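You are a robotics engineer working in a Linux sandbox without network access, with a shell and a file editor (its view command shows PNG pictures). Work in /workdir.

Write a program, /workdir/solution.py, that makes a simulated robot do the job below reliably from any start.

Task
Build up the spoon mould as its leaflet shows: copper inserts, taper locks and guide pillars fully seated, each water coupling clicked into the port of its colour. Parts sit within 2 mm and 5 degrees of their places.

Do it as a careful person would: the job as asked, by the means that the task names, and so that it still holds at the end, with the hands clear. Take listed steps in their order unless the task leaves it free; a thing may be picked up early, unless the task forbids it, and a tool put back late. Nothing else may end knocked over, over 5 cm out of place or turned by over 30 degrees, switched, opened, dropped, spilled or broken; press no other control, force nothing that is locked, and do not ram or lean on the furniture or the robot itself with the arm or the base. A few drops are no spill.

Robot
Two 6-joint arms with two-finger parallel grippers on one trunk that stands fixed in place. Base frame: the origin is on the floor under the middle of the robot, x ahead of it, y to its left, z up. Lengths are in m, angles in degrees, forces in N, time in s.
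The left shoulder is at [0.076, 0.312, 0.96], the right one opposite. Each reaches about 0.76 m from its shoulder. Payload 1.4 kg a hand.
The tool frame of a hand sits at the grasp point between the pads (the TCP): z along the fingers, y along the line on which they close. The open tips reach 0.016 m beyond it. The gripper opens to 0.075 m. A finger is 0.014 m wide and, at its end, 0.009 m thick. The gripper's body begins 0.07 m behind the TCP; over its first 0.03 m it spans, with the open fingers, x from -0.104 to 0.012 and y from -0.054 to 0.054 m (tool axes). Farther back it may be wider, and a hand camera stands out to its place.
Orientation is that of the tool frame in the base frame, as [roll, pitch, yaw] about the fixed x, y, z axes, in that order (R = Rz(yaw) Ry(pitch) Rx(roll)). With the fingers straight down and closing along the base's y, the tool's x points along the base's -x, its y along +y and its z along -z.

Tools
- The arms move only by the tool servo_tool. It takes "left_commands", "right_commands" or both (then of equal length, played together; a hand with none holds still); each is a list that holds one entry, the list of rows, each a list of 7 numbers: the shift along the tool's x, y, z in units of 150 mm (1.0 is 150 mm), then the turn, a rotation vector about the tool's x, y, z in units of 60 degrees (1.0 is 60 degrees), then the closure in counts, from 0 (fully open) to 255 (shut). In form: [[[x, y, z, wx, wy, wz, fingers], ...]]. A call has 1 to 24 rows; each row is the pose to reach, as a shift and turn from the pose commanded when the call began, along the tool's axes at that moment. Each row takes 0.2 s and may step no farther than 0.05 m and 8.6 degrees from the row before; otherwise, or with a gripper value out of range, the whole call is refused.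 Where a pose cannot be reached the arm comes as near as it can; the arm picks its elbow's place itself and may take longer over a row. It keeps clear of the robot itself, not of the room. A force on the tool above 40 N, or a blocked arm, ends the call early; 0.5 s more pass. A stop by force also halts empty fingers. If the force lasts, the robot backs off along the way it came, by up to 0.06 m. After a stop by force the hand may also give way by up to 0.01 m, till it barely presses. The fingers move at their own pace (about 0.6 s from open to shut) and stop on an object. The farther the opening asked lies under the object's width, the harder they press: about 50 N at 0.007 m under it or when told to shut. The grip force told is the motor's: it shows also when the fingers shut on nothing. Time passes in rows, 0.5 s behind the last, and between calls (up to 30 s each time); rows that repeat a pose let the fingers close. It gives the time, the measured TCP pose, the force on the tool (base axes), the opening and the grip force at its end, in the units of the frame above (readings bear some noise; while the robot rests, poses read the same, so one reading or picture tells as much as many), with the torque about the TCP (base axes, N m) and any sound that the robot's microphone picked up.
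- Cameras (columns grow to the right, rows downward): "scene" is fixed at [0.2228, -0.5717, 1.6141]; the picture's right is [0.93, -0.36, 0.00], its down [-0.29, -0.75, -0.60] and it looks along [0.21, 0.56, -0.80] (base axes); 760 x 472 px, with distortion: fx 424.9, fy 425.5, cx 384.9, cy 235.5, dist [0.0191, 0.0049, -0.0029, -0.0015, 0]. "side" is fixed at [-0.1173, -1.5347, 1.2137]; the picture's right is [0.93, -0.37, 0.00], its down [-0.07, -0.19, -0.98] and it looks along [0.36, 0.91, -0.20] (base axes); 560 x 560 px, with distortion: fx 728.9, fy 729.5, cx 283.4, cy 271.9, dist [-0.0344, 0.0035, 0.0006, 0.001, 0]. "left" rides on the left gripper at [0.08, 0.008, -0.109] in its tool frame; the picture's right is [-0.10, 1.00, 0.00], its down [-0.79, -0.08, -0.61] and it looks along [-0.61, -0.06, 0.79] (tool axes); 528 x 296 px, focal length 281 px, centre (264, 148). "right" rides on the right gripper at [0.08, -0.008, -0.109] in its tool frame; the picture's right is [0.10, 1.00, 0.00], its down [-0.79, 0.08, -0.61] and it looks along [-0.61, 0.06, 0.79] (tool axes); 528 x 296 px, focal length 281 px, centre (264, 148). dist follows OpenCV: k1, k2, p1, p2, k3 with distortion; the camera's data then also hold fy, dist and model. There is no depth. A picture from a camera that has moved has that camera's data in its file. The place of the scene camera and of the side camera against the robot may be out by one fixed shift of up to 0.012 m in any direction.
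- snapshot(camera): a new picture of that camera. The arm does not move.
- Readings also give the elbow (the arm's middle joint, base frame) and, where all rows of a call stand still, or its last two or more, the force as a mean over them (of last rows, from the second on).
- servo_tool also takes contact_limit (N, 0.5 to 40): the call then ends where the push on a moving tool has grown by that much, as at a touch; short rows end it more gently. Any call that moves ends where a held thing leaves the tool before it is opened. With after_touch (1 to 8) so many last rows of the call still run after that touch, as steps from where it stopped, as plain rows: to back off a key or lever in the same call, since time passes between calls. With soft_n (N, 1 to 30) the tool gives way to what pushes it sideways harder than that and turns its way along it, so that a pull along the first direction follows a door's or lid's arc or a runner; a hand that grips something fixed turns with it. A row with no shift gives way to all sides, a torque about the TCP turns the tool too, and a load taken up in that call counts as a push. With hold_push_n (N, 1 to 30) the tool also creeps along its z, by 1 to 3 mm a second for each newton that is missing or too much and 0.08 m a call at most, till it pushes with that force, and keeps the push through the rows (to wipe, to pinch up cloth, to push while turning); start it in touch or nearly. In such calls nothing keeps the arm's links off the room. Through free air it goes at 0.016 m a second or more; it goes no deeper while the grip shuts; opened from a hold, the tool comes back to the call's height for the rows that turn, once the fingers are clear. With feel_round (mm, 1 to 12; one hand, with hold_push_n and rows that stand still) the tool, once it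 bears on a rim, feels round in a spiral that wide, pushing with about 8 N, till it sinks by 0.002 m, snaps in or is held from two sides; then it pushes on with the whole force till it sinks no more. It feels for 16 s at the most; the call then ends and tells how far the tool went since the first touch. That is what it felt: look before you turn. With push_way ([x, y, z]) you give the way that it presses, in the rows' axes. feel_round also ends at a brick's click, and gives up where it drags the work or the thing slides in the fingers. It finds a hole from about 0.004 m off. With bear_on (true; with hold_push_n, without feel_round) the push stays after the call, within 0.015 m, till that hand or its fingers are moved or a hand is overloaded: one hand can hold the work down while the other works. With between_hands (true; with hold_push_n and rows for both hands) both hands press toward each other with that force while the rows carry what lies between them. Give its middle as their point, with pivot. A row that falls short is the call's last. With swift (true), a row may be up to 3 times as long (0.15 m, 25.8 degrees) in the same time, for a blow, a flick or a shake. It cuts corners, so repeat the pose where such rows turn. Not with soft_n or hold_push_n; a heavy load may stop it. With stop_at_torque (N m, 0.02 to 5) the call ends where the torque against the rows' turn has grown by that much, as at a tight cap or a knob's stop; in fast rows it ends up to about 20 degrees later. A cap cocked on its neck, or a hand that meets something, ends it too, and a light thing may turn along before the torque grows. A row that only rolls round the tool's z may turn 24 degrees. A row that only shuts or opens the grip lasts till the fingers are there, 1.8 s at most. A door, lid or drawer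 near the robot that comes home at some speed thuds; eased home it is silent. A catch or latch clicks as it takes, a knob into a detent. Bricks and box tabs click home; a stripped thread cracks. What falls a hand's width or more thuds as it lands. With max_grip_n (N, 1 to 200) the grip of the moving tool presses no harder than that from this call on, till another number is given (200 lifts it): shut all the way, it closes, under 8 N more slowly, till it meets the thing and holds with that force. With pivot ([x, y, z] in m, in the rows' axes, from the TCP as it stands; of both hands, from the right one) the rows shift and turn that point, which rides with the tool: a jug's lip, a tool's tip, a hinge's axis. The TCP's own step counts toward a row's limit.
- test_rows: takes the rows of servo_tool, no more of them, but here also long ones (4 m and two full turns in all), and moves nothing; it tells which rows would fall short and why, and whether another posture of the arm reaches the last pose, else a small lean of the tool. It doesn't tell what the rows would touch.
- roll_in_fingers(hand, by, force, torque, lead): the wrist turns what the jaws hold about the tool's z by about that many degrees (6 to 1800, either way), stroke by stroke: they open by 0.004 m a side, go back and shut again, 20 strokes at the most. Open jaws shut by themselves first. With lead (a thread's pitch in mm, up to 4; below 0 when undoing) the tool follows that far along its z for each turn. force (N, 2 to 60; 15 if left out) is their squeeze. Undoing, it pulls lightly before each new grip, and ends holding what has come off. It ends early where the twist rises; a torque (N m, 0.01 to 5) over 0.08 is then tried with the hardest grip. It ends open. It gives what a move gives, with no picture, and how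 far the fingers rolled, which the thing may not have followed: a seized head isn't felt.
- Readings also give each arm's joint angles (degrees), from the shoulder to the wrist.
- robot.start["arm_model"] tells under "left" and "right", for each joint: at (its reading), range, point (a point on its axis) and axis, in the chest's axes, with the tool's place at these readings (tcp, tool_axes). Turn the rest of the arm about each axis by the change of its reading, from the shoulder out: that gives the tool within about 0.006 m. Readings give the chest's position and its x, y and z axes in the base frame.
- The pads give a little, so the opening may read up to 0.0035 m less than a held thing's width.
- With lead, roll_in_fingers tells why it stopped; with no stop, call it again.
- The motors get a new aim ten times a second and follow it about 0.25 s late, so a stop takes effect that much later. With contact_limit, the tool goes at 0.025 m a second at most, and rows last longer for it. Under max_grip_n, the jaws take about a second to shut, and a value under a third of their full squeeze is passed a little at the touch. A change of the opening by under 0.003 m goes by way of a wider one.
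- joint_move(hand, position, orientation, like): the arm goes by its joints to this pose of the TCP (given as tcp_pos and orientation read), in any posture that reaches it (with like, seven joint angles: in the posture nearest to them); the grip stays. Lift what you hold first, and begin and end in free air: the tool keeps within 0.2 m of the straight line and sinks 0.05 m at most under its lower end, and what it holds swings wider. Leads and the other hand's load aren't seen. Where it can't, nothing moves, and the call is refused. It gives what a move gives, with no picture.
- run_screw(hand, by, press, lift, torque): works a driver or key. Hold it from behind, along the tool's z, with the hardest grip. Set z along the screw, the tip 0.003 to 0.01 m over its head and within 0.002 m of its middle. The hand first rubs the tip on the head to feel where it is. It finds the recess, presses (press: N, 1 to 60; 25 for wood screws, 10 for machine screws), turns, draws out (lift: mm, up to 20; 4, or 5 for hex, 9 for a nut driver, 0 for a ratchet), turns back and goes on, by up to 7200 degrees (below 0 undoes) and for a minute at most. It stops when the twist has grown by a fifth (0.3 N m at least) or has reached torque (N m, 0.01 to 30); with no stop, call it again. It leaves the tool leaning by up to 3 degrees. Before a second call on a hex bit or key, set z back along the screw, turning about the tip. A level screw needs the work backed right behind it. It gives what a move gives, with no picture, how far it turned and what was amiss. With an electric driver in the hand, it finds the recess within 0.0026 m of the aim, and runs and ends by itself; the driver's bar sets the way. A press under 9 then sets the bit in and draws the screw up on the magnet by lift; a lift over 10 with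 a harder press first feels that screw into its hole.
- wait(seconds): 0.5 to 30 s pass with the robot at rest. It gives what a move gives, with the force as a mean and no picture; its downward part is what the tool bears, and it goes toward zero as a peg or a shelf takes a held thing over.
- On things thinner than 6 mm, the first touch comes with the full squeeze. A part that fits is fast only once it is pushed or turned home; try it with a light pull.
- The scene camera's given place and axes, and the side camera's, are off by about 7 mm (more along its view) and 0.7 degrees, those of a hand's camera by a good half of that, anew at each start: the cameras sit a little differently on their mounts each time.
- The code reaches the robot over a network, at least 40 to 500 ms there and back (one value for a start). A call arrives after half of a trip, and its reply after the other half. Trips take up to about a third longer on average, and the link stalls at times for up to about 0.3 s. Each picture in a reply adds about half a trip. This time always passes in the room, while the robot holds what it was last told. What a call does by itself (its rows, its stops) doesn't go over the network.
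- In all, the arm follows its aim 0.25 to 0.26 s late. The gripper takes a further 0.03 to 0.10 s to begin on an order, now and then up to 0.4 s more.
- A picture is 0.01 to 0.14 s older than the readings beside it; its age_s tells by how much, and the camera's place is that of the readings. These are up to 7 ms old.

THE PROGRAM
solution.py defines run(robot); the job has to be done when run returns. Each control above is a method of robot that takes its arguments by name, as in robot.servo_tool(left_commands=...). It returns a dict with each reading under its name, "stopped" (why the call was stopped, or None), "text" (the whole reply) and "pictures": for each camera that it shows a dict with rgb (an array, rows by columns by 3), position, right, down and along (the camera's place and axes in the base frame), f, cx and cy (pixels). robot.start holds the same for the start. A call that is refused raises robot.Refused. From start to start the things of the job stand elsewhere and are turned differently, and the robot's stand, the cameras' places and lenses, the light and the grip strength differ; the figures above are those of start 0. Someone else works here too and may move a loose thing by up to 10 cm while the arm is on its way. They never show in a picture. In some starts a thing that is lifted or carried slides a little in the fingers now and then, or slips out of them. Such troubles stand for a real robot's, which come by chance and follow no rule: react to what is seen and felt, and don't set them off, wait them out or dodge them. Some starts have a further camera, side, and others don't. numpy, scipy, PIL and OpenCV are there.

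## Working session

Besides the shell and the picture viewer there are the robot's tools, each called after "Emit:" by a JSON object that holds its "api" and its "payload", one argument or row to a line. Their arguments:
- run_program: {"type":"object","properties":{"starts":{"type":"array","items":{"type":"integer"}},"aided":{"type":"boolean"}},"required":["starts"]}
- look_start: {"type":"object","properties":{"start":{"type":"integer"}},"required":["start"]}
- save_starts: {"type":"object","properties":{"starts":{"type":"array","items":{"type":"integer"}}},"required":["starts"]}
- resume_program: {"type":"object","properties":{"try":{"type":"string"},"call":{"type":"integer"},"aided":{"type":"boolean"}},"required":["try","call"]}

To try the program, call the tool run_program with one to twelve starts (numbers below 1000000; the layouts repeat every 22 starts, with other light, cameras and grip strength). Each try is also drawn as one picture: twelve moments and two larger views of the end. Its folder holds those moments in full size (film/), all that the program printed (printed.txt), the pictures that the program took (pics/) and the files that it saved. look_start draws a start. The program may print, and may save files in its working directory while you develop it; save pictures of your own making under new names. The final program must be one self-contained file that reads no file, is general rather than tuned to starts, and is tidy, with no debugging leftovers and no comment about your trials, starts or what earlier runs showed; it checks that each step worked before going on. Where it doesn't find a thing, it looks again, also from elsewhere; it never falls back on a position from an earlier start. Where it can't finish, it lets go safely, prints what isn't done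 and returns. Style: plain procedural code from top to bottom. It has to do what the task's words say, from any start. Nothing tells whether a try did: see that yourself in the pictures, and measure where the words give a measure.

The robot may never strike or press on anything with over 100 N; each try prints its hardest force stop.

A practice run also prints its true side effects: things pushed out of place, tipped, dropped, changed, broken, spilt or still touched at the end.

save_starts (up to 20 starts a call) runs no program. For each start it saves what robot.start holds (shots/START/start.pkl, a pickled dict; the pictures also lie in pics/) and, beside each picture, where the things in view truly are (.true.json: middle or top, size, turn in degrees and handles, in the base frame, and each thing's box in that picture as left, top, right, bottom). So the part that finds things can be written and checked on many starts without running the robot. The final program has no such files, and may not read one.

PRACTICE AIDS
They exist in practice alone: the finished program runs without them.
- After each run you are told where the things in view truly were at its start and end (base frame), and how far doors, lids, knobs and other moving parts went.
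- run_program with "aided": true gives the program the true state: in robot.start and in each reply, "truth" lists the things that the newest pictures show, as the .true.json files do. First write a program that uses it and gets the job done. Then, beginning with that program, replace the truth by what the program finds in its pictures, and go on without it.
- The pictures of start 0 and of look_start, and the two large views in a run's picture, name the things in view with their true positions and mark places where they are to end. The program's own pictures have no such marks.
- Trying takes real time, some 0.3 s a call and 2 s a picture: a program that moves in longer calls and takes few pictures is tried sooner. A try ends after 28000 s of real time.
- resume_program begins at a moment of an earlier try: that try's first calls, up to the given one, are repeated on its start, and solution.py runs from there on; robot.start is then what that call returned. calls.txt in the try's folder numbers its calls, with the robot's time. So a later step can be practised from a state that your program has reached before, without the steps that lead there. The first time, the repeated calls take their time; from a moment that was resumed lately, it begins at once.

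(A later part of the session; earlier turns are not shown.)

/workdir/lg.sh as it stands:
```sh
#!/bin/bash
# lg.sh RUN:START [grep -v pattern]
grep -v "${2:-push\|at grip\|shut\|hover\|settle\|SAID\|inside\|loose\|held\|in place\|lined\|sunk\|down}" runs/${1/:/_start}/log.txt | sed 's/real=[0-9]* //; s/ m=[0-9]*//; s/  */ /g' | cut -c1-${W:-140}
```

Emit:
{"api": "run_program", "payload": {
  "starts": [229,230,231,232,233,234,236,237,238,239,240,241]
}}

```text
start 229: the program ran to its end; ended at 929 s after 471 calls; force stops 0; side effects: none; picture: runs/038_start229/film.png
truly, at the start (base frame, m): cavity insert middle [0.42, -0.181, 0.752], turned 2.0 degrees; cavity insert middle [0.369, 0.054, 0.752], turned 145.0 degrees; cavity insert middle [0.368, -0.047, 0.752], turned -98.0 degrees; cavity insert middle [0.33, -0.138, 0.752], turned -47.0 degrees; guide pillar middle [0.433, -0.262, 0.778], turned -129.0 degrees; guide pillar middle [0.503, -0.299, 0.778], turned -164.0 degrees; guide pillar middle [0.648, -0.135, 0.778], turned 128.0 degrees; thick guide pillar middle [0.675, -0.255, 0.778], turned 179.0 degrees; taper lock middle [0.407, 0.237, 0.757], turned 65.0 degrees; taper lock middle [0.391, 0.175, 0.757], turned 142.0 degrees; blue water coupling middle [0.462, 0.288, 0.763], turned 97.0 degrees; red water coupling middle [0.348, 0.284, 0.763], turned -64.0 degrees; blue hose plug middle [0.346, -0.438, 0.747], turned 180.0 degrees; yellow hose plug middle [0.386, -0.438, 0.747], turned 180.0 degrees; blue hose plug middle [0.426, -0.438, 0.747], turned 180.0 degrees; yellow hose plug middle [0.466, -0.438, 0.747], turned 180.0 degrees
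truly, at the end (base frame, m): cavity insert middle [0.494, -0.047, 0.779], turned -90.0 degrees; cavity insert middle [0.556, 0.047, 0.779], turned 90.0 degrees; cavity insert middle [0.556, -0.047, 0.779], turned -90.0 degrees; cavity insert middle [0.494, 0.047, 0.779], turned 90.0 degrees; guide pillar middle [0.591, 0.102, 0.792], turned -144.0 degrees; guide pillar middle [0.591, -0.102, 0.792], turned -83.0 degrees; guide pillar middle [0.459, 0.102, 0.792], turned 173.0 degrees; thick guide pillar middle [0.459, -0.102, 0.792], turned 126.0 degrees; taper lock middle [0.453, 0.0, 0.786], turned 149.0 degrees; taper lock middle [0.597, 0.0, 0.786], turned 68.0 degrees; blue water coupling middle [0.501, 0.148, 0.783], turned -24.0 degrees; red water coupling middle [0.549, 0.148, 0.783], turned -64.0 degrees; blue hose plug middle [0.346, -0.438, 0.747], turned 180.0 degrees; yellow hose plug middle [0.386, -0.438, 0.747], turned 180.0 degrees; blue hose plug middle [0.426, -0.438, 0.747], turned 180.0 degrees; yellow hose plug middle [0.466, -0.438, 0.747], turned 180.0 degrees

The mould is built up.
END [t=929 real=1353 cpu=143 m=483 v=75]

start 230: the program ran to its end; ended at 1003 s after 493 calls; force stops 0; side effects: none; picture: runs/038_start230/film.png
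truly, at the start (base frame, m): cavity insert middle [0.451, 0.003, 0.752], turned -102.0 degrees; cavity insert middle [0.373, 0.277, 0.752], turned 55.0 degrees; cavity insert middle [0.526, -0.262, 0.752], turned 60.0 degrees; cavity insert middle [0.418, -0.124, 0.752], turned 62.0 degrees; guide pillar middle [0.723, -0.197, 0.778], turned 50.0 degrees; guide pillar middle [0.704, -0.153, 0.778], turned 96.0 degrees; guide pillar middle [0.459, -0.259, 0.778], turned -76.0 degrees; thick guide pillar middle [0.689, -0.097, 0.778], turned 20.0 degrees; taper lock middle [0.523, 0.341, 0.757], turned 114.0 degrees; taper lock middle [0.436, 0.207, 0.757], turned -14.0 degrees; blue water coupling middle [0.689, 0.047, 0.763], turned -138.0 degrees; red water coupling middle [0.487, 0.283, 0.763], turned 139.0 degrees; blue hose plug middle [0.396, -0.388, 0.747], turned 180.0 degrees; yellow hose plug middle [0.436, -0.388, 0.747], turned 180.0 degrees; blue hose plug middle [0.476, -0.388, 0.747], turned 180.0 degrees; yellow hose plug middle [0.516, -0.388, 0.747], turned 180.0 degrees
truly, at the end (base frame, m): cavity insert middle [0.606, 0.003, 0.779], turned -90.0 degrees; cavity insert middle [0.544, 0.097, 0.779], turned 90.0 degrees; cavity insert middle [0.544, 0.003, 0.779], turned -90.0 degrees; cavity insert middle [0.606, 0.097, 0.779], turned 90.0 degrees; guide pillar middle [0.509, 0.152, 0.792], turned 66.0 degrees; guide pillar middle [0.641, -0.052, 0.792], turned 81.0 degrees; guide pillar middle [0.641, 0.152, 0.792], turned -75.0 degrees; thick guide pillar middle [0.509, -0.052, 0.792], turned -11.0 degrees; taper lock middle [0.503, 0.05, 0.786], turned 83.0 degrees; taper lock middle [0.647, 0.05, 0.786], turned 61.0 degrees; blue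 water coupling middle [0.551, 0.198, 0.783], turned 164.0 degrees; red water coupling middle [0.599, 0.198, 0.783], turned 124.0 degrees; blue hose plug middle [0.396, -0.388, 0.747], turned 180.0 degrees; yellow hose plug middle [0.436, -0.388, 0.747], turned 180.0 degrees; blue hose plug middle [0.476, -0.388, 0.747], turned 180.0 degrees; yellow hose plug middle [0.516, -0.388, 0.747], turned 180.0 degrees

The mould is built up.
END [t=1003 real=1549 cpu=207 m=482 v=83]

start 231: the program ran to its end; ended at 906 s after 469 calls; force stops 0; side effects: none; picture: runs/038_start231/film.png
truly, at the start (base frame, m): cavity insert middle [0.337, 0.157, 0.752], turned -165.0 degrees; cavity insert middle [0.363, 0.009, 0.752], turned -167.0 degrees; cavity insert middle [0.377, -0.299, 0.752], turned 37.0 degrees; cavity insert middle [0.345, -0.098, 0.752], turned -70.0 degrees; guide pillar middle [0.4, -0.116, 0.778], turned -94.0 degrees; guide pillar middle [0.604, -0.192, 0.778], turned -156.0 degrees; guide pillar middle [0.693, -0.244, 0.778], turned -180.0 degrees; thick guide pillar middle [0.514, -0.157, 0.778], turned 24.0 degrees; taper lock middle [0.684, 0.268, 0.757], turned -88.0 degrees; taper lock middle [0.454, 0.278, 0.757], turned -6.0 degrees; blue water coupling middle [0.556, 0.185, 0.75], turned -68.0 degrees; red water coupling middle [0.406, 0.238, 0.763], turned 60.0 degrees; blue hose plug middle [0.346, -0.438, 0.747], turned 180.0 degrees; yellow hose plug middle [0.386, -0.438, 0.747], turned 180.0 degrees; blue hose plug middle [0.426, -0.438, 0.747], turned 180.0 degrees; yellow hose plug middle [0.466, -0.438, 0.747], turned 180.0 degrees
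truly, at the end (base frame, m): cavity insert middle [0.494, 0.047, 0.779], turned 90.0 degrees; cavity insert middle [0.556, -0.047, 0.779], turned -90.0 degrees; cavity insert middle [0.556, 0.047, 0.779], turned 90.0 degrees; cavity insert middle [0.494, -0.047, 0.779], turned -90.0 degrees; guide pillar middle [0.591, 0.102, 0.792], turned -96.0 degrees; guide pillar middle [0.591, -0.102, 0.792], turned -126.0 degrees; guide pillar middle [0.459, 0.102, 0.792], turned -104.0 degrees; thick guide pillar middle [0.459, -0.102, 0.792], turned -21.0 degrees; taper lock middle [0.453, 0.0, 0.786], turned -101.0 degrees; taper lock middle [0.597, 0.0, 0.786], turned 69.0 degrees; blue water coupling middle [0.501, 0.148, 0.783], turned -146.0 degrees; red water coupling middle [0.549, 0.148, 0.783], turned -30.0 degrees; blue hose plug middle [0.346, -0.438, 0.747], turned 180.0 degrees; yellow hose plug middle [0.386, -0.438, 0.747], turned 180.0 degrees; blue hose plug middle [0.426, -0.438, 0.747], turned 180.0 degrees; yellow hose plug middle [0.466, -0.438, 0.747], turned 180.0 degrees

The mould is built up.
END [t=906 real=1426 cpu=186 m=483 v=83]

start 232: the program ran to its end; ended at 1614 s after 524 calls; force stops 0; side effects: none; picture: runs/038_start232/film.png
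truly, at the start (base frame, m): cavity insert middle [0.38, 0.238, 0.752], turned -58.0 degrees; cavity insert middle [0.373, 0.042, 0.752], turned 171.0 degrees; cavity insert middle [0.385, -0.092, 0.752], turned 147.0 degrees; cavity insert middle [0.491, -0.297, 0.752], turned -134.0 degrees; guide pillar middle [0.607, -0.115, 0.778], turned 41.0 degrees; guide pillar middle [0.391, -0.218, 0.778], turned 114.0 degrees; guide pillar middle [0.633, 0.004, 0.778], turned 168.0 degrees; thick guide pillar middle [0.336, -0.234, 0.778], turned -46.0 degrees; taper lock middle [0.368, 0.153, 0.757], turned -101.0 degrees; taper lock middle [0.423, 0.315, 0.757], turned 118.0 degrees; blue water coupling middle [0.639, 0.32, 0.763], turned -89.0 degrees; red water coupling middle [0.502, 0.237, 0.763], turned -32.0 degrees; blue hose plug middle [0.346, -0.388, 0.747], turned 180.0 degrees; yellow hose plug middle [0.386, -0.388, 0.747], turned 180.0 degrees; blue hose plug middle [0.426, -0.388, 0.747], turned 180.0 degrees; yellow hose plug middle [0.466, -0.388, 0.747], turned 180.0 degrees
truly, at the end (base frame, m): cavity insert middle [0.556, 0.097, 0.779], turned 90.0 degrees; cavity insert middle [0.494, 0.097, 0.779], turned 90.0 degrees; cavity insert middle [0.556, 0.003, 0.779], turned -90.0 degrees; cavity insert middle [0.494, 0.003, 0.779], turned -90.0 degrees; guide pillar middle [0.459, 0.152, 0.792], turned 132.0 degrees; guide pillar middle [0.591, 0.152, 0.792], turned 113.0 degrees; guide pillar middle [0.591, -0.052, 0.792], turned 123.0 degrees; thick guide pillar middle [0.336, -0.234, 0.778], turned -46.0 degrees; taper lock middle [0.453, 0.05, 0.786], turned -72.0 degrees; taper lock middle [0.597, 0.05, 0.786], turned 176.0 degrees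; blue water coupling middle [0.501, 0.198, 0.783], turned -179.0 degrees; red water coupling middle [0.549, 0.198, 0.783], turned -32.0 degrees; blue hose plug middle [0.346, -0.388, 0.747], turned 180.0 degrees; yellow hose plug middle [0.386, -0.388, 0.747], turned 180.0 degrees; blue hose plug middle [0.426, -0.388, 0.747], turned 180.0 degrees; yellow hose plug middle [0.466, -0.388, 0.747], turned 180.0 degrees
the held thing left th
dev limit
END [t=1613 real=2873 cpu=1103 m=486 v=101]

start 233: the program ran to its end; ended at 1059 s after 569 calls; force stops 0; side effects: none; picture: runs/038_start233/film.png
truly, at the start (base frame, m): cavity insert middle [0.362, 0.093, 0.752], turned -7.0 degrees; cavity insert middle [0.368, 0.237, 0.752], turned 136.0 degrees; cavity insert middle [0.396, -0.127, 0.752], turned 151.0 degrees; cavity insert middle [0.354, -0.237, 0.752], turned -139.0 degrees; guide pillar middle [0.648, -0.061, 0.778], turned -48.0 degrees; guide pillar middle [0.545, -0.236, 0.778], turned 63.0 degrees; guide pillar middle [0.324, -0.163, 0.778], turned -108.0 degrees; thick guide pillar middle [0.451, -0.275, 0.778], turned -72.0 degrees; taper lock middle [0.641, 0.037, 0.757], turned 145.0 degrees; taper lock middle [0.455, 0.255, 0.757], turned -72.0 degrees; blue water coupling middle [0.65, 0.218, 0.75], turned -73.0 degrees; red water coupling middle [0.378, 0.327, 0.763], turned 156.0 degrees; blue hose plug middle [0.346, -0.388, 0.747], turned 180.0 degrees; yellow hose plug middle [0.386, -0.388, 0.747], turned 180.0 degrees; blue hose plug middle [0.426, -0.388, 0.747], turned 180.0 degrees
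truly, at the end (base frame, m): cavity insert middle [0.494, 0.003, 0.779], turned -90.0 degrees; cavity insert middle [0.556, 0.097, 0.779], turned 90.0 degrees; cavity insert middle [0.494, 0.097, 0.779], turned 90.0 degrees; cavity insert middle [0.556, 0.003, 0.779], turned -90.0 degrees; guide pillar middle [0.591, -0.052, 0.792], turned -93.0 degrees; guide pillar middle [0.459, 0.152, 0.792], turned -157.0 degrees; guide pillar middle [0.591, 0.152, 0.792], turned -21.0 degrees; thick guide pillar middle [0.459, -0.052, 0.792], turned -58.0 degrees; taper lock middle [0.453, 0.05, 0.786], turned 114.0 degrees; taper lock middle [0.597, 0.05, 0.786], turned -131.0 degrees; blue water coupling middle [0.501, 0.198, 0.783], turned 22.0 degrees; red water coupling middle [0.549, 0.198, 0.783], turned -70.0 degrees; blue hose plug middle [0.346, -0.388, 0.747], turned 180.0 degrees; yellow hose plug middle [0.386, -0.388, 0.747], turned 180.0 degrees; blue hose plug middle [0.426, -0.388, 0.747], turned 180.0 degrees; yellow hose plug middle [0.466, -0.388, 0.747], turned 180.0 degrees
the held thing left th
The mould is built up.
END [t=1059 real=1619 cpu=234 m=481 v=92]

start 234: the program ran to its end; ended at 959 s after 517 calls; force stops 0; side effects: none; picture: runs/038_start234/film.png
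truly, at the start (base frame, m): cavity insert middle [0.568, 0.278, 0.752], turned -146.0 degrees; cavity insert middle [0.487, 0.055, 0.752], turned -10.0 degrees; cavity insert middle [0.488, 0.155, 0.752], turned -143.0 degrees; cavity insert middle [0.513, -0.16, 0.752], turned -39.0 degrees; guide pillar middle [0.428, -0.109, 0.778], turned 82.0 degrees; guide pillar middle [0.615, -0.273, 0.778], turned 161.0 degrees; guide pillar middle [0.509, -0.295, 0.778], turned 13.0 degrees; thick guide pillar middle [0.805, -0.292, 0.778], turned 132.0 degrees; taper lock middle [0.438, -0.006, 0.757], turned 22.0 degrees; taper lock middle [0.692, 0.193, 0.757], turned -118.0 degrees; blue water coupling middle [0.477, 0.273, 0.763], turned 40.0 degrees; red water coupling middle [0.476, -0.067, 0.763], turned 1.0 degrees; blue hose plug middle [0.446, -0.438, 0.747], turned 180.0 degrees; yellow hose plug middle [0.486, -0.438, 0.747], turned 180.0 degrees; blue hose plug middle [0.526, -0.438, 0.747], turned 180.0 degrees; yellow hose plug middle [0.566, -0.438, 0.747], turned 180.0 degrees
truly, at the end (base frame, m): cavity insert middle [0.594, 0.047, 0.779], turned 90.0 degrees; cavity insert middle [0.656, 0.047, 0.779], turned 90.0 degrees; cavity insert middle [0.594, -0.047, 0.779], turned -90.0 degrees; cavity insert middle [0.656, -0.047, 0.779], turned -90.0 degrees; guide pillar middle [0.691, 0.102, 0.792], turned 51.0 degrees; guide pillar middle [0.559, 0.102, 0.792], turned -105.0 degrees; guide pillar middle [0.691, -0.102, 0.792], turned -33.0 degrees; thick guide pillar middle [0.559, -0.102, 0.792], turned 95.0 degrees; taper lock middle [0.553, 0.0, 0.786], turned 44.0 degrees; taper lock middle [0.697, 0.0, 0.786], turned -79.0 degrees;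 blue water coupling middle [0.601, 0.148, 0.783], turned -79.0 degrees; red water coupling middle [0.648, 0.148, 0.783], turned 31.0 degrees; blue hose plug middle [0.446, -0.438, 0.747], turned 180.0 degrees; yellow hose plug middle [0.486, -0.438, 0.747], turned 180.0 degrees; blue hose plug middle [0.526, -0.438, 0.747], turned 180.0 degrees; yellow hose plug middle [0.566, -0.438, 0.747], turned 180.0 degrees
the held thing left th / the arm was blocked; t
The mould is built up.
END [t=959 real=1546 cpu=189 m=482 v=83]

start 236: the program ran to its end; ended at 1243 s after 533 calls; force stops 0; side effects: none; picture: runs/038_start236/film.png
truly, at the start (base frame, m): cavity insert middle [0.383, 0.242, 0.752], turned -90.0 degrees; cavity insert middle [0.332, 0.368, 0.752], turned 77.0 degrees; cavity insert middle [0.369, -0.115, 0.752], turned 81.0 degrees; cavity insert middle [0.375, -0.21, 0.752], turned 87.0 degrees; guide pillar middle [0.485, -0.23, 0.778], turned 169.0 degrees; guide pillar middle [0.663, -0.236, 0.778], turned 148.0 degrees; guide pillar middle [0.567, -0.189, 0.778], turned -91.0 degrees; thick guide pillar middle [0.575, -0.057, 0.778], turned 38.0 degrees; taper lock middle [0.431, 0.341, 0.757], turned -6.0 degrees; taper lock middle [0.347, 0.02, 0.757], turned 165.0 degrees; blue water coupling middle [0.506, 0.279, 0.763], turned 134.0 degrees; red water coupling middle [0.629, 0.186, 0.763], turned -84.0 degrees; blue hose plug middle [0.346, -0.338, 0.747], turned 180.0 degrees; yellow hose plug middle [0.386, -0.338, 0.747], turned 180.0 degrees; blue hose plug middle [0.426, -0.338, 0.747], turned 180.0 degrees; yellow hose plug middle [0.466, -0.338, 0.747], turned 180.0 degrees
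truly, at the end (base frame, m): cavity insert middle [0.556, 0.053, 0.779], turned -90.0 degrees; cavity insert middle [0.556, 0.147, 0.779], turned 90.0 degrees; cavity insert middle [0.494, 0.147, 0.779], turned 90.0 degrees; cavity insert middle [0.494, 0.053, 0.779], turned -90.0 degrees; guide pillar middle [0.591, 0.202, 0.792], turned 139.0 degrees; guide pillar middle [0.459, 0.202, 0.792], turned 177.0 degrees; guide pillar middle [0.591, -0.002, 0.792], turned -121.0 degrees; thick guide pillar middle [0.459, -0.002, 0.792], turned 38.0 degrees; taper lock middle [0.597, 0.1, 0.786], turned 21.0 degrees; taper lock middle [0.453, 0.1, 0.786], turned -135.0 degrees; blue water coupling middle [0.501, 0.248, 0.783], turned 134.0 degrees; red water coupling middle [0.549, 0.248, 0.783], turned -173.0 degrees; blue hose plug middle [0.346, -0.338, 0.747], turned 180.0 degrees; yellow hose plug middle [0.386, -0.338, 0.747], turned 180.0 degrees; blue hose plug middle [0.426, -0.338, 0.747], turned 180.0 degrees; yellow hose plug middle [0.466, -0.338, 0.747], turned 180.0 degrees

The mould is built up.
END [t=1243 real=1935 cpu=266 m=481 v=96]

start 237: the program ran to its end; ended at 963 s after 492 calls; force stops 0; side effects: none; picture: runs/038_start237/film.png
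truly, at the start (base frame, m): cavity insert middle [0.355, 0.051, 0.752], turned -75.0 degrees; cavity insert middle [0.381, 0.183, 0.752], turned 47.0 degrees; cavity insert middle [0.407, -0.315, 0.752], turned -31.0 degrees; cavity insert middle [0.37, -0.136, 0.752], turned 58.0 degrees; guide pillar middle [0.519, -0.31, 0.778], turned 17.0 degrees; guide pillar middle [0.698, -0.256, 0.778], turned 119.0 degrees; guide pillar middle [0.638, -0.078, 0.778], turned -7.0 degrees; thick guide pillar middle [0.53, -0.18, 0.778], turned 38.0 degrees; taper lock middle [0.368, -0.021, 0.757], turned -125.0 degrees; taper lock middle [0.366, 0.257, 0.757], turned -128.0 degrees; blue water coupling middle [0.563, 0.179, 0.763], turned 141.0 degrees; red water coupling middle [0.644, 0.213, 0.763], turned 87.0 degrees; blue hose plug middle [0.346, -0.438, 0.747], turned 180.0 degrees; yellow hose plug middle [0.386, -0.438, 0.747], turned 180.0 degrees; blue hose plug middle [0.426, -0.438, 0.747], turned 180.0 degrees; yellow hose plug middle [0.466, -0.438, 0.747], turned 180.0 degrees
truly, at the end (base frame, m): cavity insert middle [0.556, -0.047, 0.779], turned -90.0 degrees; cavity insert middle [0.556, 0.047, 0.779], turned 90.0 degrees; cavity insert middle [0.494, -0.047, 0.779], turned -90.0 degrees; cavity insert middle [0.494, 0.047, 0.779], turned 90.0 degrees; guide pillar middle [0.591, 0.102, 0.792], turned 31.0 degrees; guide pillar middle [0.459, 0.102, 0.792], turned -151.0 degrees; guide pillar middle [0.591, -0.102, 0.792], turned -52.0 degrees; thick guide pillar middle [0.459, -0.102, 0.792], turned 23.0 degrees; taper lock middle [0.597, 0.0, 0.786], turned -96.0 degrees; taper lock middle [0.453, 0.0, 0.786], turned -68.0 degrees; blue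 water coupling middle [0.501, 0.148, 0.783], turned -41.0 degrees; red water coupling middle [0.549, 0.148, 0.783], turned -6.0 degrees; blue hose plug middle [0.346, -0.438, 0.747], turned 180.0 degrees; yellow hose plug middle [0.386, -0.438, 0.747], turned 180.0 degrees; blue hose plug middle [0.426, -0.438, 0.747], turned 180.0 degrees; yellow hose plug middle [0.466, -0.438, 0.747], turned 180.0 degrees
the held thing left th
The mould is built up.
END [t=962 real=1472 cpu=195 m=481 v=83]

start 238: the program did not end by itself; ended at 616 s after 284 calls; force stops 0; side effects: none; picture: runs/038_start238/film.png
truly, at the start (base frame, m): cavity insert middle [0.484, 0.281, 0.752], turned -8.0 degrees; cavity insert middle [0.42, -0.006, 0.752], turned -53.0 degrees; cavity insert middle [0.409, -0.155, 0.752], turned -154.0 degrees; cavity insert middle [0.42, -0.085, 0.752], turned 6.0 degrees; guide pillar middle [0.526, -0.296, 0.778], turned -5.0 degrees; guide pillar middle [0.622, -0.138, 0.778], turned 171.0 degrees; guide pillar middle [0.691, 0.007, 0.778], turned -87.0 degrees; thick guide pillar middle [0.489, -0.216, 0.778], turned -76.0 degrees; taper lock middle [0.79, 0.302, 0.757], turned -151.0 degrees; taper lock middle [0.497, 0.344, 0.757], turned 39.0 degrees; blue water coupling middle [0.408, 0.285, 0.763], turned -110.0 degrees; red water coupling middle [0.476, 0.181, 0.763], turned 33.0 degrees; blue hose plug middle [0.396, -0.388, 0.747], turned 180.0 degrees; yellow hose plug middle [0.436, -0.388, 0.747], turned 180.0 degrees; blue hose plug middle [0.476, -0.388, 0.747], turned 180.0 degrees; yellow hose plug middle [0.516, -0.388, 0.747], turned 180.0 degrees
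truly, at the end (base frame, m): cavity insert middle [0.544, 0.097, 0.779], turned 90.0 degrees; cavity insert middle [0.544, 0.003, 0.779], turned -90.0 degrees; cavity insert middle [0.606, 0.003, 0.779], turned -90.0 degrees; cavity insert middle [0.606, 0.097, 0.779], turned 89.0 degrees; guide pillar middle [0.526, -0.296, 0.778], turned -5.0 degrees; guide pillar middle [0.622, -0.138, 0.778], turned 171.0 degrees; guide pillar middle [0.691, 0.007, 0.778], turned -87.0 degrees; thick guide pillar middle [0.489, -0.216, 0.778], turned -76.0 degrees; taper lock middle [0.915, 0.316, 0.754], turned 95.0 degrees; taper lock middle [0.647, 0.05, 0.786], turned 25.0 degrees; blue water coupling middle [0.408, 0.285, 0.763], turned -110.0 degrees; red water coupling middle [0.476, 0.181, 0.763], turned 33.0 degrees; mould leaflet middle [0.814, 0.044, 0.873], turned -89.0 degrees; blue hose plug middle [0.396, -0.388, 0.747], turned 180.0 degrees; yellow hose plug middle [0.436, -0.388, 0.747], turned 180.0 degrees; blue hose plug middle [0.476, -0.388, 0.747], turned 180.0 degrees

start 239: the program ran to its end; ended at 824 s after 420 calls; force stops 0; side effects: none; picture: runs/038_start239/film.png
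truly, at the start (base frame, m): cavity insert middle [0.362, 0.141, 0.752], turned -88.0 degrees; cavity insert middle [0.418, 0.288, 0.752], turned 0.0 degrees; cavity insert middle [0.387, -0.265, 0.752], turned 121.0 degrees; cavity insert middle [0.337, -0.101, 0.752], turned 89.0 degrees; guide pillar middle [0.604, -0.242, 0.778], turned 95.0 degrees; guide pillar middle [0.398, -0.141, 0.778], turned -83.0 degrees; guide pillar middle [0.637, 0.024, 0.778], turned 47.0 degrees; thick guide pillar middle [0.629, 0.156, 0.778], turned 98.0 degrees; taper lock middle [0.319, 0.043, 0.757], turned -97.0 degrees; taper lock middle [0.491, 0.263, 0.757], turned 114.0 degrees; blue water coupling middle [0.606, 0.335, 0.763], turned 71.0 degrees; red water coupling middle [0.385, 0.207, 0.763], turned -140.0 degrees; blue hose plug middle [0.346, -0.388, 0.747], turned 180.0 degrees; yellow hose plug middle [0.386, -0.388, 0.747], turned 180.0 degrees; blue hose plug middle [0.426, -0.388, 0.747], turned 180.0 degrees
truly, at the end (base frame, m): cavity insert middle [0.556, 0.097, 0.779], turned 90.0 degrees; cavity insert middle [0.556, 0.003, 0.779], turned -90.0 degrees; cavity insert middle [0.494, 0.003, 0.779], turned -90.0 degrees; cavity insert middle [0.494, 0.097, 0.779], turned 90.0 degrees; guide pillar middle [0.591, -0.052, 0.792], turned 111.0 degrees; guide pillar middle [0.591, 0.152, 0.792], turned -54.0 degrees; guide pillar middle [0.459, 0.152, 0.792], turned -44.0 degrees; thick guide pillar middle [0.459, -0.052, 0.792], turned 8.0 degrees; taper lock middle [0.597, 0.05, 0.786], turned -51.0 degrees; taper lock middle [0.453, 0.05, 0.786], turned 100.0 degrees; blue water coupling middle [0.501, 0.198, 0.783], turned -64.0 degrees; red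 water coupling middle [0.549, 0.198, 0.783], turned -20.0 degrees; blue hose plug middle [0.346, -0.388, 0.747], turned 180.0 degrees; yellow hose plug middle [0.386, -0.388, 0.747], turned 180.0 degrees; blue hose plug middle [0.426, -0.388, 0.747], turned 180.0 degrees; yellow hose plug middle [0.466, -0.388, 0.747], turned 180.0 degrees

The mould is built up.
END [t=824 real=1193 cpu=132 m=482 v=74]

start 240: the program ran to its end; ended at 1693 s after 827 calls; force stops 0; side effects: none; picture: runs/038_start240/film.png
truly, at the start (base frame, m): cavity insert middle [0.377, 0.267, 0.752], turned -104.0 degrees; cavity insert middle [0.37, 0.046, 0.752], turned 114.0 degrees; cavity insert middle [0.325, -0.179, 0.752], turned 67.0 degrees; cavity insert middle [0.367, -0.053, 0.752], turned -23.0 degrees; guide pillar middle [0.465, -0.093, 0.778], turned -103.0 degrees; guide pillar middle [0.715, -0.066, 0.778], turned 50.0 degrees; guide pillar middle [0.631, -0.074, 0.778], turned 84.0 degrees; thick guide pillar middle [0.444, -0.235, 0.778], turned -154.0 degrees; taper lock middle [0.357, 0.362, 0.757], turned -142.0 degrees; taper lock middle [0.47, 0.369, 0.757], turned 25.0 degrees; blue water coupling middle [0.315, 0.218, 0.763], turned -107.0 degrees; red water coupling middle [0.476, 0.286, 0.763], turned -49.0 degrees; blue hose plug middle [0.346, -0.338, 0.747], turned 180.0 degrees; yellow hose plug middle [0.386, -0.338, 0.747], turned 180.0 degrees; blue hose plug middle [0.426, -0.338, 0.747], turned 180.0 degrees; yellow hose plug middle [0.466, -0.338, 0.747], turned 180.0 degrees
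truly, at the end (base frame, m): cavity insert middle [0.494, 0.053, 0.779], turned -90.0 degrees; cavity insert middle [0.506, 0.148, 0.791], turned 73.0 degrees; cavity insert middle [0.556, 0.147, 0.779], turned 90.0 degrees; cavity insert middle [0.556, 0.053, 0.779], turned -90.0 degrees; guide pillar middle [0.591, 0.202, 0.792], turned -73.0 degrees; guide pillar middle [0.459, 0.202, 0.792], turned 68.0 degrees; guide pillar middle [0.591, -0.002, 0.792], turned 84.0 degrees; thick guide pillar middle [0.459, -0.002, 0.792], turned 26.0 degrees; taper lock middle [0.597, 0.1, 0.786], turned 129.0 degrees; taper lock middle [0.453, 0.1, 0.786], turned -5.0 degrees; blue water coupling middle [0.501, 0.248, 0.783], turned 103.0 degrees; red water coupling middle [0.549, 0.248, 0.783], turned -49.0 degrees; blue hose plug middle [0.346, -0.338, 0.747], turned 180.0 degrees; yellow hose plug middle [0.386, -0.338, 0.747], turned 180.0 degrees; blue hose plug middle [0.426, -0.338, 0.747], turned 180.0 degrees; yellow hose plug middle [0.466, -0.338, 0.747], turned 180.0 degrees
the held thing left th / the held thing left th
Not done: insert
END [t=1692 real=2628 cpu=374 m=481 v=120]

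start 241: the program ran to its end; ended at 1194 s after 514 calls; force stops 1, the hardest at 40 N; side effects: none; picture: runs/038_start241/film.png
truly, at the start (base frame, m): cavity insert middle [0.423, 0.156, 0.752], turned -136.0 degrees; cavity insert middle [0.377, 0.041, 0.752], turned -146.0 degrees; cavity insert middle [0.418, -0.046, 0.752], turned -70.0 degrees; cavity insert middle [0.441, -0.196, 0.752], turned 53.0 degrees; guide pillar middle [0.687, -0.164, 0.778], turned 163.0 degrees; guide pillar middle [0.691, -0.227, 0.778], turned 27.0 degrees; guide pillar middle [0.552, -0.262, 0.778], turned -149.0 degrees; thick guide pillar middle [0.439, -0.308, 0.778], turned 96.0 degrees; taper lock middle [0.446, 0.041, 0.757], turned 165.0 degrees; taper lock middle [0.405, 0.231, 0.757], turned -156.0 degrees; blue water coupling middle [0.595, 0.271, 0.763], turned -138.0 degrees; red water coupling middle [0.518, 0.201, 0.763], turned -71.0 degrees; blue hose plug middle [0.396, -0.438, 0.747], turned 180.0 degrees; yellow hose plug middle [0.436, -0.438, 0.747], turned 180.0 degrees; blue hose plug middle [0.476, -0.438, 0.747], turned 180.0 degrees; yellow hose plug middle [0.516, -0.438, 0.747], turned 180.0 degrees
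truly, at the end (base frame, m): cavity insert middle [0.544, 0.047, 0.779], turned 90.0 degrees; cavity insert middle [0.559, -0.049, 0.792], turned -63.0 degrees; cavity insert middle [0.606, -0.047, 0.779], turned -90.0 degrees; cavity insert middle [0.606, 0.047, 0.779], turned 90.0 degrees; guide pillar middle [0.641, -0.102, 0.792], turned 146.0 degrees; guide pillar middle [0.641, 0.102, 0.792], turned 133.0 degrees; guide pillar middle [0.509, 0.102, 0.792], turned -170.0 degrees; thick guide pillar middle [0.509, -0.102, 0.792], turned 20.0 degrees; taper lock middle [0.647, 0.0, 0.786], turned -166.0 degrees; taper lock middle [0.503, 0.0, 0.786], turned 145.0 degrees; blue water coupling middle [0.551, 0.148, 0.783], turned -153.0 degrees; red water coupling middle [0.599, 0.148, 0.783], turned -117.0 degrees; blue hose plug middle [0.396, -0.438, 0.747], turned 180.0 degrees; yellow hose plug middle [0.436, -0.438, 0.747], turned 180.0 degrees; blue hose plug middle [0.476, -0.438, 0.747], turned 180.0 degrees; yellow hose plug middle [0.516, -0.438, 0.747], turned 180.0 degrees
the held thing left th / the force on the tool  / the held thing left th
Not done: insert
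END [t=1194 real=2186 cpu=469 m=486 v=92]
```

```bash
cd /workdir; echo 232; W=130 ./lg.sh 038:232 | grep -v "claim" | sed -n '1,75p' | grep -v "^ stock \(ins\|loc\|red\|blu\).*fallen=False merit 0.[789]" ; echo; echo 238; tail -n 22 runs/038_start238/log.txt | cut -c1-170; cat runs/038_start238/printed.txt; tail -n 3 runs/038_start238/calls.txt | cut -c1-200
```

```text
232
leaflet (array([-1. , 0.1, 0. ]), 212) mould [0.5 0.1 0.8] [9, 8] [t=122 cpu=31 v=17]
 stock red fallen=False merit 0.64 views 7 colour 0.80 at [-22.8 185.6 -17.3] lean 0 [0.64]
 stock pillar fallen=False merit 0.78 views 8 colour 0.96 at [108. -46.4 -2.3] lean 0 [0.78, 0.47]
 stock pillar fallen=False merit 0.74 views 8 colour 0.95 at [ 81.6 -164.7 -2.2] lean 0 [0.74, 0.34]
 stock thick fallen=False merit 0.69 views 2 colour 0.63 at [-189. -284.6 -1.8] lean 0 [0.69, 0.5]
 stock pillar fallen=False merit 0.56 views 2 colour 0.71 at [-133.6 -266.8 -1.8] lean 0 [0.56, 0.42]
 examine pillar merit 0.77 views 4 colour 0.69 at [-133.9 -266.8 -1.5] lean 0 [0.7]
MOVE insert [-143.9 187.6] -> [31. 47.] left 0.3 (0, (0, -15.0, 24.3, 0), [0, 0], 0.0, 0.3) [t=162 cpu=124 v=19]
MOVE insert [-139.3 -141.8] -> [ 31. -47.] right 0.9 (0, (180, 50.0, 24.3, 0), [0, 0], 0.0, 0.9) [t=253 cpu=131 v=24]
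MOVE insert [-151.9 -7.9] -> [-31. 47.] left 0.0 (0, (180, 20.0, 24.3, 0), [0, 0], 0.0, 0.0) [t=310 cpu=135 v=28]
MOVE insert [ -33.3 -346.5] -> [-31. -47.] right 0.5 (0, (180, 40.0, 24.3, 0), [0, 0], 0.0, 0.5) [t=382 cpu=140 v=33]
MOVE lock [-101.6 264.5] -> [72. 0.] left 1.2 (0, (0, 35.0, 18.5, 0), [0, 0], 0.0, 1.2) [t=433 cpu=143 v=37]
MOVE lock [-156.6 104. ] -> [-72. 0.] left 0.6 (0, (0, 20.0, 18.5, 0), [0, 0], 0.0, 0.6) [t=500 cpu=147 v=41]
MOVE red [-22.8 185.6] -> [ 24. 147.8] left 1.7 (0, (0, 0.0, 23.5, 0), [0, 0], 0.0, 1.7) [t=558 cpu=151 v=46]
MOVE blue [113.9 268.7] -> [-24. 147.8] left 2.4 (0, (0, 30.0, 29, 0), [0, 0], 2.0, 0.4) [t=623 cpu=155 v=50]
MOVE pillar [-133.9 -266.8] -> [ 66. 102.] left 0.4 (0, (0, 35.0, 45, 0), [0, 0], 0.1, 0.4) [t=690 cpu=162 v=53]
MOVE pillar [ 81.6 -164.7] -> [ 66. -102.] right 0.3 (0, (0, 30.0, 45, 0), [0, 0], 0.0, 0.3) [t=773 cpu=170 v=57]
 stock pillar fallen=True merit 0.46 views 2 colour 0.73 at [ 82.4 -83.8 -1.7] lean 85 [0.46, 0.0]
 stock pillar fallen=True merit 0.43 views 2 colour 0.73 at [ -82.7 -108.5 -10.4] lean 109 [0.43, 0.0]
 stock pillar fallen=True merit 0.40 views 2 colour 0.80 at [-81.7 -83.6 2.5] lean 86 [0.4, 0.38]
 stock pillar fallen=True merit 0.40 views 1 colour 0.67 at [ -1.5 -55.6 16.8] lean 100 [0.4, 0.0]
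 examine pillar merit 0.44 views 4 colour 0.84 at [ 82.3 -83.7 -1.6] lean 83 [0.44, 0.0]
 examine pillar merit 0.43 views 4 colour 0.63 at [ -41.4 -117.4 -19. ] lean 91 [0.43, 0.0]
 stock pillar fallen=True merit 0.44 views 4 colour 0.84 at [ -1.9 -52.5 11.4] lean 87 [0.44, 0.37]
 examine pillar merit 0.43 views 6 colour 0.74 at [ -1.9 -52.3 12.4] lean 90 [0.43, 0.39]
 stock pillar fallen=False merit 0.51 views 2 colour 0.71 at [-37.8 160.5 31.9] lean 0 [0.51]
 stock pillar fallen=False merit 0.41 views 2 colour 0.63 at [-40.1 135.3 32.1] lean 0 [0.41]
 examine pillar merit 0.38 views 4 colour 0.55 at [-36.6 160. 30.8] lean 2 [0.38, 0.24]
MOVE pillar [108. -46.4] -> [ 66. -102.] right 1.0 (0, (0, 45.0, 54, 0), [0, 0], 0.4, 0.6) [t=1276 cpu=913 v=82]
 stock pillar fallen=True merit 0.70 views 1 colour 0.73 at [ 80.9 -182.6 -18. ] lean 63 [0.7, 0.59]
 examine pillar merit 0.79 views 3 colour 0.87 at [ 80.1 -182.6 -14.6] lean 60 [0.79, 0.6]
MOVE pillar [ 79.8 -149.6] -> [-66. 102.] right 8.4 (0, (0, 60.0, 64, 0), [0, 0], 6.4, 1.0) [t=1390 cpu=981 v=90]
 stock pillar fallen=False merit 0.42 views 1 colour 0.55 at [-41.1 104.9 38.1] lean 0 [0.42]
 stock pillar fallen=True merit 0.54 views 1 colour 0.57 at [ 2.2 205.3 -26.3] lean 83 [0.54, 0.51]
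 stock pillar fallen=True merit 0.52 views 1 colour 0.67 at [ 24.1 217.7 -9.8] lean 96 [0.52, 0.44]
 stock pillar fallen=True merit 0.46 views 1 colour 0.67 at [ 0. -58.6 13. ] lean 96 [0.46, 0.46]
 stock pillar fallen=True merit 0.45 views 2 colour 0.53 at [-14.8 4.7 21.3] lean 86 [0.45, 0.43]
 stock pillar fallen=True merit 0.45 views 2 colour 0.80 at [-3.8 51. 13.5] lean 96 [0.45, 0.44]
 examine pillar merit 0.43 views 3 colour 0.84 at [ 20.7 162.8 6.2] lean 81 [0.43, 0.42]
 examine pillar merit 0.33 views 5 colour 0.58 at [ 23.2 211.9 -5.6] lean 100 [0.33, 0.25]
dev limit
END [t=1613 cpu=1103 v=101]

238
   held 0.66 26 [ 0.   0.  -0.   0.8  0.1 -0.9] 0.61 27 [ 0.1 -2.8 -0.1  5.6  0.3 -3.5]
   inside [ 0.6  0.2 -9.3] True
   in place 0.87 52 rise 0.5 lean 0.0 [-0.1  0.1] [True]
MOVE lock [216.2 251.9] -> [-72.   0.] left 17.4 (0, (0, 62.5, 34, 0.5), [0, 0], 16.4, 1.1) [t=470 real=827 cpu=107 m=488 v=42]
   loose 0.91 0.91 23 0.5 [ 0.3 -0.5 -1.8] [False]
   lined [1.7 3.2 7.8] [-0.2 -0.5 -0.4  0.3  0.3  0.2] [ 1.  1. -1. -1. -1.  1.]
   lined [1.4 0.7 1.1] [-0.1  0.4 -0.7 -0.  -0.2  0. ] [ 1.  1. -1. -1. -1.  1.]
   lined [-1.4 -1.3 -0.3] [ 0.1 -0.4  0.6  0.1 -0.   0.4] [ 1.  1. -1. -1. -1.  1.]
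   sunk [-1.6 -2.  -1.4] [ 0.1 -0.6  1.6 -0.8 -0.1  0.5]
   at grip [-2.2 -2.  -4.2]
   lined [2.3 1.1 6.4] [-0.1 -0.6  0.6 -1.1 -0.   0.1] [ 1.  1. -1. -1. -1.  1.]
   lined [2.3 1.  4.2] [-0.   0.2 -0.8 -0.   0.2  0.1] [ 1.  1. -1. -1. -1.  1.]
   lined [-2.3  0.1 -1.3] [-0.  -0.5  0.9  0.2  0.   0.3] [ 1.  1. -1. -1. -1.  1.]
   lined [3.3 0.1 2.6] [-0.   0.8 -1.6 -0.  -0.1  0.1] [ 1.  1. -1. -1. -1.  1.]
   lined [ 1.6 -0.2  1.3] [-0.   0.4 -0.8 -0.1 -0.2  0.2] [ 1.  1. -1. -1. -1.  1.]
   sunk [-3.  -1.  -1.1] [-0.  -0.  -0.6  1.9 -0.3  0.2]
   at grip [-1.7 -0.8  1.4]
   shut 0.0
Trying again: the fingers did not close on the part
MOVE lock [216.2 251.9] -> [-72.   0.] left 21.0 (0, (0, 62.5, 34, 0.5), [0, 0], 18.9, 1.1) [t=530 real=907 cpu=130 m=488 v=43]
   loose 0.25 0.23 53 0.0 [0.3 1.1 0.8] [False]
   stock lock fallen=False merit 0.48 views 2 colour 0.67 at [61.4 17.9 17. ] lean 0 [0.48]
282 595.3 s joint_move
283 595.5 s snapshot
284 616.1 s servo_tool
```

```bash
cd /workdir && echo 240; W=150 ./lg.sh 038:240 "push\|at grip\|hover\|settle\|inside\|lined\|sunk\|gap?" | awk '/^MOVE/{n++} n>=3' | head -50; echo; echo 241;  W=150 ./lg.sh 038:241 "push\|at grip\|hover\|settle\|inside\|lined\|sunk\|gap?" | awk '/^MOVE/{n++} n>=4' | head -40
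```

```text
240
MOVE insert [ 40.5 -46.6] -> [ 31. -47.] left 1.6 (0, 'held', [0, 0], 0.0, 0.6) [t=254 cpu=67 v=23]
 held 0.74 51 [-0. -0.1 0.1 0. -0. 0. ] 0.82 53 [-0.3 2.3 0.3 0.6 -0.1 0.9]
 held 0.75 137 [-0. 0.4 0.3 -1.2 0.9 -1.7] 0.8 137 [-0.4 0.4 0.7 -1.2 0.7 -1.7]
 held 0.51 41 [ 0. -0.2 0. 1.5 1.1 2.8] 0.62 66 [-0.4 4.8 -0.5 17.8 0.6 -1. ]
 in place 0.77 93 rise -0.7 lean 1.7 [-0.3 0. ] [True]
MOVE insert [-154. -53.5] -> [-31. 47.] left 0.0 (0, (180, 20.0, 24.3, 0), [0, 0], 0.0, 0.0) [t=298 cpu=72 v=27]
 loose 0.9 0.91 118 0.99 [-0.4 -0. 0.1] [True]
 shut 0.0372
 held 0.87 92 [ 0. -0.1 -0.1 -0.3 -0.1 0.6] 0.85 92 [ 0.2 -0.5 0.1 -0.7 -0.2 1.5]
 SAID 333.5 stopped in row 6 (left hand): the held thing left the tool; the commanded pose is now the measured one
Trying again: the left arm was stopped: stopped in row 6 (left hand): the held thing left the tool; the commanded pose is now the measured one
 in place 0.41 98 rise 9.2 lean 0.7 [-0. -0.] [True]
 in place 0.34 196 rise 14.4 lean 1.4 [ 0. -0.1] [True, True]
 stock insert fallen=False merit 0.50 views 2 colour 0.80 at [11.7 47.6 23. ] lean 0 [0.5, 0.41]
 stock insert fallen=False merit 0.43 views 1 colour 0.58 at [ 12.5 -26.7 22.9] lean 0 [0.43, 0.37]
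 stock insert fallen=True merit 0.78 views 2 colour 0.47 at [-21.9 47.9 9.1] lean 25 [0.78, 0.7, 0.62, 0.56]
 examine insert merit 0.74 views 4 colour 0.67 at [-22.6 48.3 9.8] lean 156 [0.74, 0.7, 0.62, 0.61]
 claim insert merit 0.74 at [-22.6 48.3 9.8] lean 156 [0.74, 0.7, 0.62, 0.61]
MOVE insert [-147.1 166.3] -> [-163. -175.] left 10.0 (1, (180, -10.0, 13, 0), [0, 0], 0.0, 10.0) [t=383 cpu=135 v=35]
 loose 0.79 0.79 118 0.96 [-0.1 -0.2 -0.7] [True]
 shut 0.0375
 SAID 430.1 stopped in row 8 (left hand): the held thing left the tool; the commanded pose is now the measured one
Trying again: the left arm was stopped: stopped in row 8 (left hand): the held thing left the tool; the commanded pose is now the measured one
 stock insert fallen=False merit 0.77 views 1 colour 0.62 at [-144.7 172.3 -27.9] lean 0 [0.77, 0.4]
 stock insert fallen=True merit 0.77 views 1 colour 0.62 at [-144.8 172.3 -27.6] lean 1 [0.77, 0.59, 0.52, 0.42]
 examine insert merit 0.97 views 3 colour 0.85 at [-144.2 172.4 -28.5] lean 0 [0.9, 0.59]
 claim insert merit 0.97 at [-144.2 172.4 -28.5] lean 0 [0.9, 0.59]
MOVE insert [-144.1 172.4] -> [-163. 175.] left 11.0 (1, (90, -5.0, 13, 0), [0, 0], 0.0, 10.0) [t=462 cpu=178 v=40]
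 loose 0.9 0.9 124 0.84 [ 0.6 -0.2 -0.8] [True]
 shut 0.0617
 held 0.88 101 [ 0. -0.3 0. -0.2 -0.1 0.6] 0.85 101 [ 0.2 1.8 0.1 -0.5 -0.1 0.6]
 down [ 1.1 -0.6 -2.1] 0.3702475952564721 0.0
 down [ 1.1 -0.6 -2.1]
 loose 0.9 0.9 124 0.86 [-0.1 -0.4 -0.9] [True]
MOVE insert [-162. 174.] -> [-31. 47.] left 7.0 (0, (-90, 15.0, 24.3, 0), [0, 0], 0.0, 6.0) [t=522 cpu=199 v=43]
 loose 0.87 0.87 125 0.59 [-0.1 0. 0.3] [True]
 shut 0.0615
 held 0.81 109 [ 0. -0.3 0. 1.5 0.1 2.5] 0.85 109 [ 0.2 -3.3 -0.2 1.9 0.2 3.1]
MOVE insert [-23.8 43. ] -> [-31. 47.] left 7.3 (0, 'held', [0, 0], 0.0, 5.3) [t=589 cpu=203 v=45]
 held 0.76 109 [-0.1 -0.4 0.1 -0.1 0.1 0.1] 0.75 109 [-0.2 -4.3 -0. 0.8 0.2 -0.3]
 held 0.81 186 [-0.1 -1.3 -0. -0.1 -0.1 -0.3] 0.81 188 [-0.1 -4.2 -0.1 0.7 -0. -0.5]
MOVE insert [-24. 43.4] -> [-31. 47.] left 7.2 (0, 'held', [0, 0], 0.0, 5.2) [t=628 cpu=209 v=47]
 held 0.78 109 [-0.1 -0.2 0.1 0. 0. 0.6] 0.83 109 [-0. -3.4 -0.1 0.7 0.1 0.6]
 held 0.83 187 [ 0.1 -3.1 -0.1 0.5 -0.7 0.1] 0.85 187 [ 0.2 -3.2 -0.1 0.5 -0.7 0. ]
MOVE insert [-26.1 45.2] -> [-31. 47.] left 7.7 (0, 'held', [0, 0], 0.0, 5.7) [t=676 cpu=214 v=49]
 held 0.89 109 [-0.1 -0.4 0. 0.3 0.8 0.4] 0.81 109 [-0.4 0.8 0.1 -0.3 0.7 0.1]
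 held 0.86 187 [ 0. -1.5 0. -0.1 -0.3 -1. ] 0.85 188 [-0. -1.5 0.1 -0.1 -0.3 -1.1]
MOVE insert [-21.3 44.3] -> [-31. 47.] left 9.5 (0, 'held', [0, 0], 0.0, 7.5) [t=708 cpu=218 v=51]
 held 0.8 109 [-0.2 0. 0.1 0.2 1.2 0.3] 0.8 109 [-0.5 0.2 0. -0.1 1.1 1. ]
 held 0.8 186 [-0.2 -0. 0.1 -0.6 1.3 0.4] 0.8 186 [-0.5 0. -0. -0.6 1.2 0.5]

241
MOVE insert [-150.9 155.4] -> [-31. 47.] left 0.6 (0, (180, 40.0, 24.3, 0), [0, 0], 0.0, 0.6) [t=255 cpu=73 v=28]
 loose 0.88 0.88 103 1.0 [-1.1 -0.1 0.1] [True]
 shut 0.0371
 held 0.91 51 [-0.1 0. -0.1 -0.3 0.1 0.6] 0.89 52 [-0.4 0.1 -0.2 -0.3 0.1 0.6]
 held 0.69 32 [-0. -0. 0. -0.1 -0.1 0.5] 0.49 64 [ 0.1 -12.9 0.1 -2.9 -0.2 -7. ]
 in place 0.78 98 rise -0.1 lean 0.4 [0.1 0.1] [True]
MOVE insert [-197.3 40.7] -> [-31. -47.] right 0.6 (0, (180, 40.0, 24.3, 0), [0, 0], 0.0, 0.6) [t=307 cpu=76 v=32]
 loose 0.89 0.89 101 1.0 [-1.5 0. 0.3] [True]
 shut 0.0375
 SAID 332.1 stopped in row 18 (right hand): the held thing left the tool; the commanded pose is now the measured one
Trying again: the right arm was stopped: stopped in row 18 (right hand): the held thing left the tool; the commanded pose is now the measured one
 stock insert fallen=False merit 0.49 views 1 colour 0.70 at [-41.6 41.8 23.1] lean 0 [0.49, 0.43]
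 stock insert fallen=False merit 0.44 views 2 colour 0.79 at [18.9 43.4 23. ] lean 0 [0.44, 0.4]
 stock insert fallen=False merit 0.42 views 2 colour 0.73 at [ 20.6 -46.8 22.7] lean 0 [0.42, 0.41]
 stock insert fallen=True merit 0.63 views 1 colour 0.70 at [-39.2 43.2 22.3] lean 169 [0.63, 0.6, 0.59, 0.49]
 examine insert merit 0.43 views 4 colour 0.86 at [-37.2 44. 18.8] lean 165 [0.43, 0.41, 0.38, 0.35]
 examine insert merit 0.47 views 6 colour 0.61 at [30.9 47.3 21.8] lean 0 [0.4, 0.36]
 stock insert fallen=False merit 0.41 views 3 colour 0.82 at [ 20.6 -46.7 22.5] lean 0 [0.41, 0.37]
 stock insert fallen=True merit 0.86 views 3 colour 0.60 at [-15.6 -49.5 11.1] lean 154 [0.86, 0.72, 0.5, 0.48]
 stock insert fallen=True merit 0.55 views 3 colour 0.87 at [ 21.2 -50. 22.4] lean 177 [0.55, 0.5, 0.45, 0.45]
 stock insert fallen=True merit 0.42 views 8 colour 0.80 at [-31.5 46.5 23.6] lean 176 [0.42, 0.41, 0.37, 0.34]
 examine insert merit 0.83 views 5 colour 0.73 at [-15.9 -49.2 11.5] lean 154 [0.83, 0.66, 0.48, 0.44]
 claim insert merit 0.83 at [-15.9 -49.2 11.5] lean 154 [0.83, 0.66, 0.48, 0.44]
MOVE lock [-128.3 41.1] -> [72. 0.] right 2.1 (0, (0, 50.0, 18.5, 0), [0, 0], 0.0, 2.1) [t=506 cpu=348 v=43]
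 loose 0.76 0.76 82 0.83 [-0.9 -0.8 -0.6] [True]
 shut 0.0253
 held 0.86 51 [-0.1 0. 0.1 0.3 0.1 -0.8] 0.85 53 [-0.5 -8.5 0.6 -0.1 0.3 0.1]
 held 0.17 25 [-0. 0. 0. -2.5 -0.1 -2.4] 0.28 20 [ -0.1 1.3 0.1 5.9 -0.5 -11.4]
 in place 0.8 47 rise 0.7 lean 0.0 [-0.1 0.1] [True]
MOVE lock [-169.4 230.4] -> [-72. 0.] left 0.7 (0, (0, 20.0, 18.5, 0), [0, 0], 0.0, 0.7) [t=588 cpu=353 v=47]
 loose 0.98 0.98 81 0.9 [0.8 0.1 0. ] [True]
 shut 0.0254
 held 0.89 54 [ 0. -0.1 -0. 0.4 0.1 0.3] 0.75 55 [-0. 2.4 0. -0.7 -0.1 1.7]
 held 1.0 27 [-0. -0. 0. 0.9 0.1 -1. ] 1.0 27 [-0. -0.6 0. 0.7 0. -0.8]
 in place 0.74 115 rise 0.9 lean 0.1 [0.4 0.1] [True, True]
MOVE red [-56.7 201. ] -> [ 24. 147.8] left 2.3 (0, (0, 25.0, 23.5, 0), [0, 0], 0.0, 2.3) [t=656 cpu=357 v=52]
 loose 0.75 0.81 99 0.51 [ 0.7 0.4 -0.6] [True]
 shut 0.0182
 held 0.92 65 [-0.3 0.1 0.1 -1.6 0.1 0.5] 0.92 63 [-0.6 2.4 0.3 -2.5 0.1 1.7]
 SAID 694.0 heard: snap | stopped in row 4 (left hand): the force on the tool passed its limit at 40 N (the readings are from after the stop); the com
```

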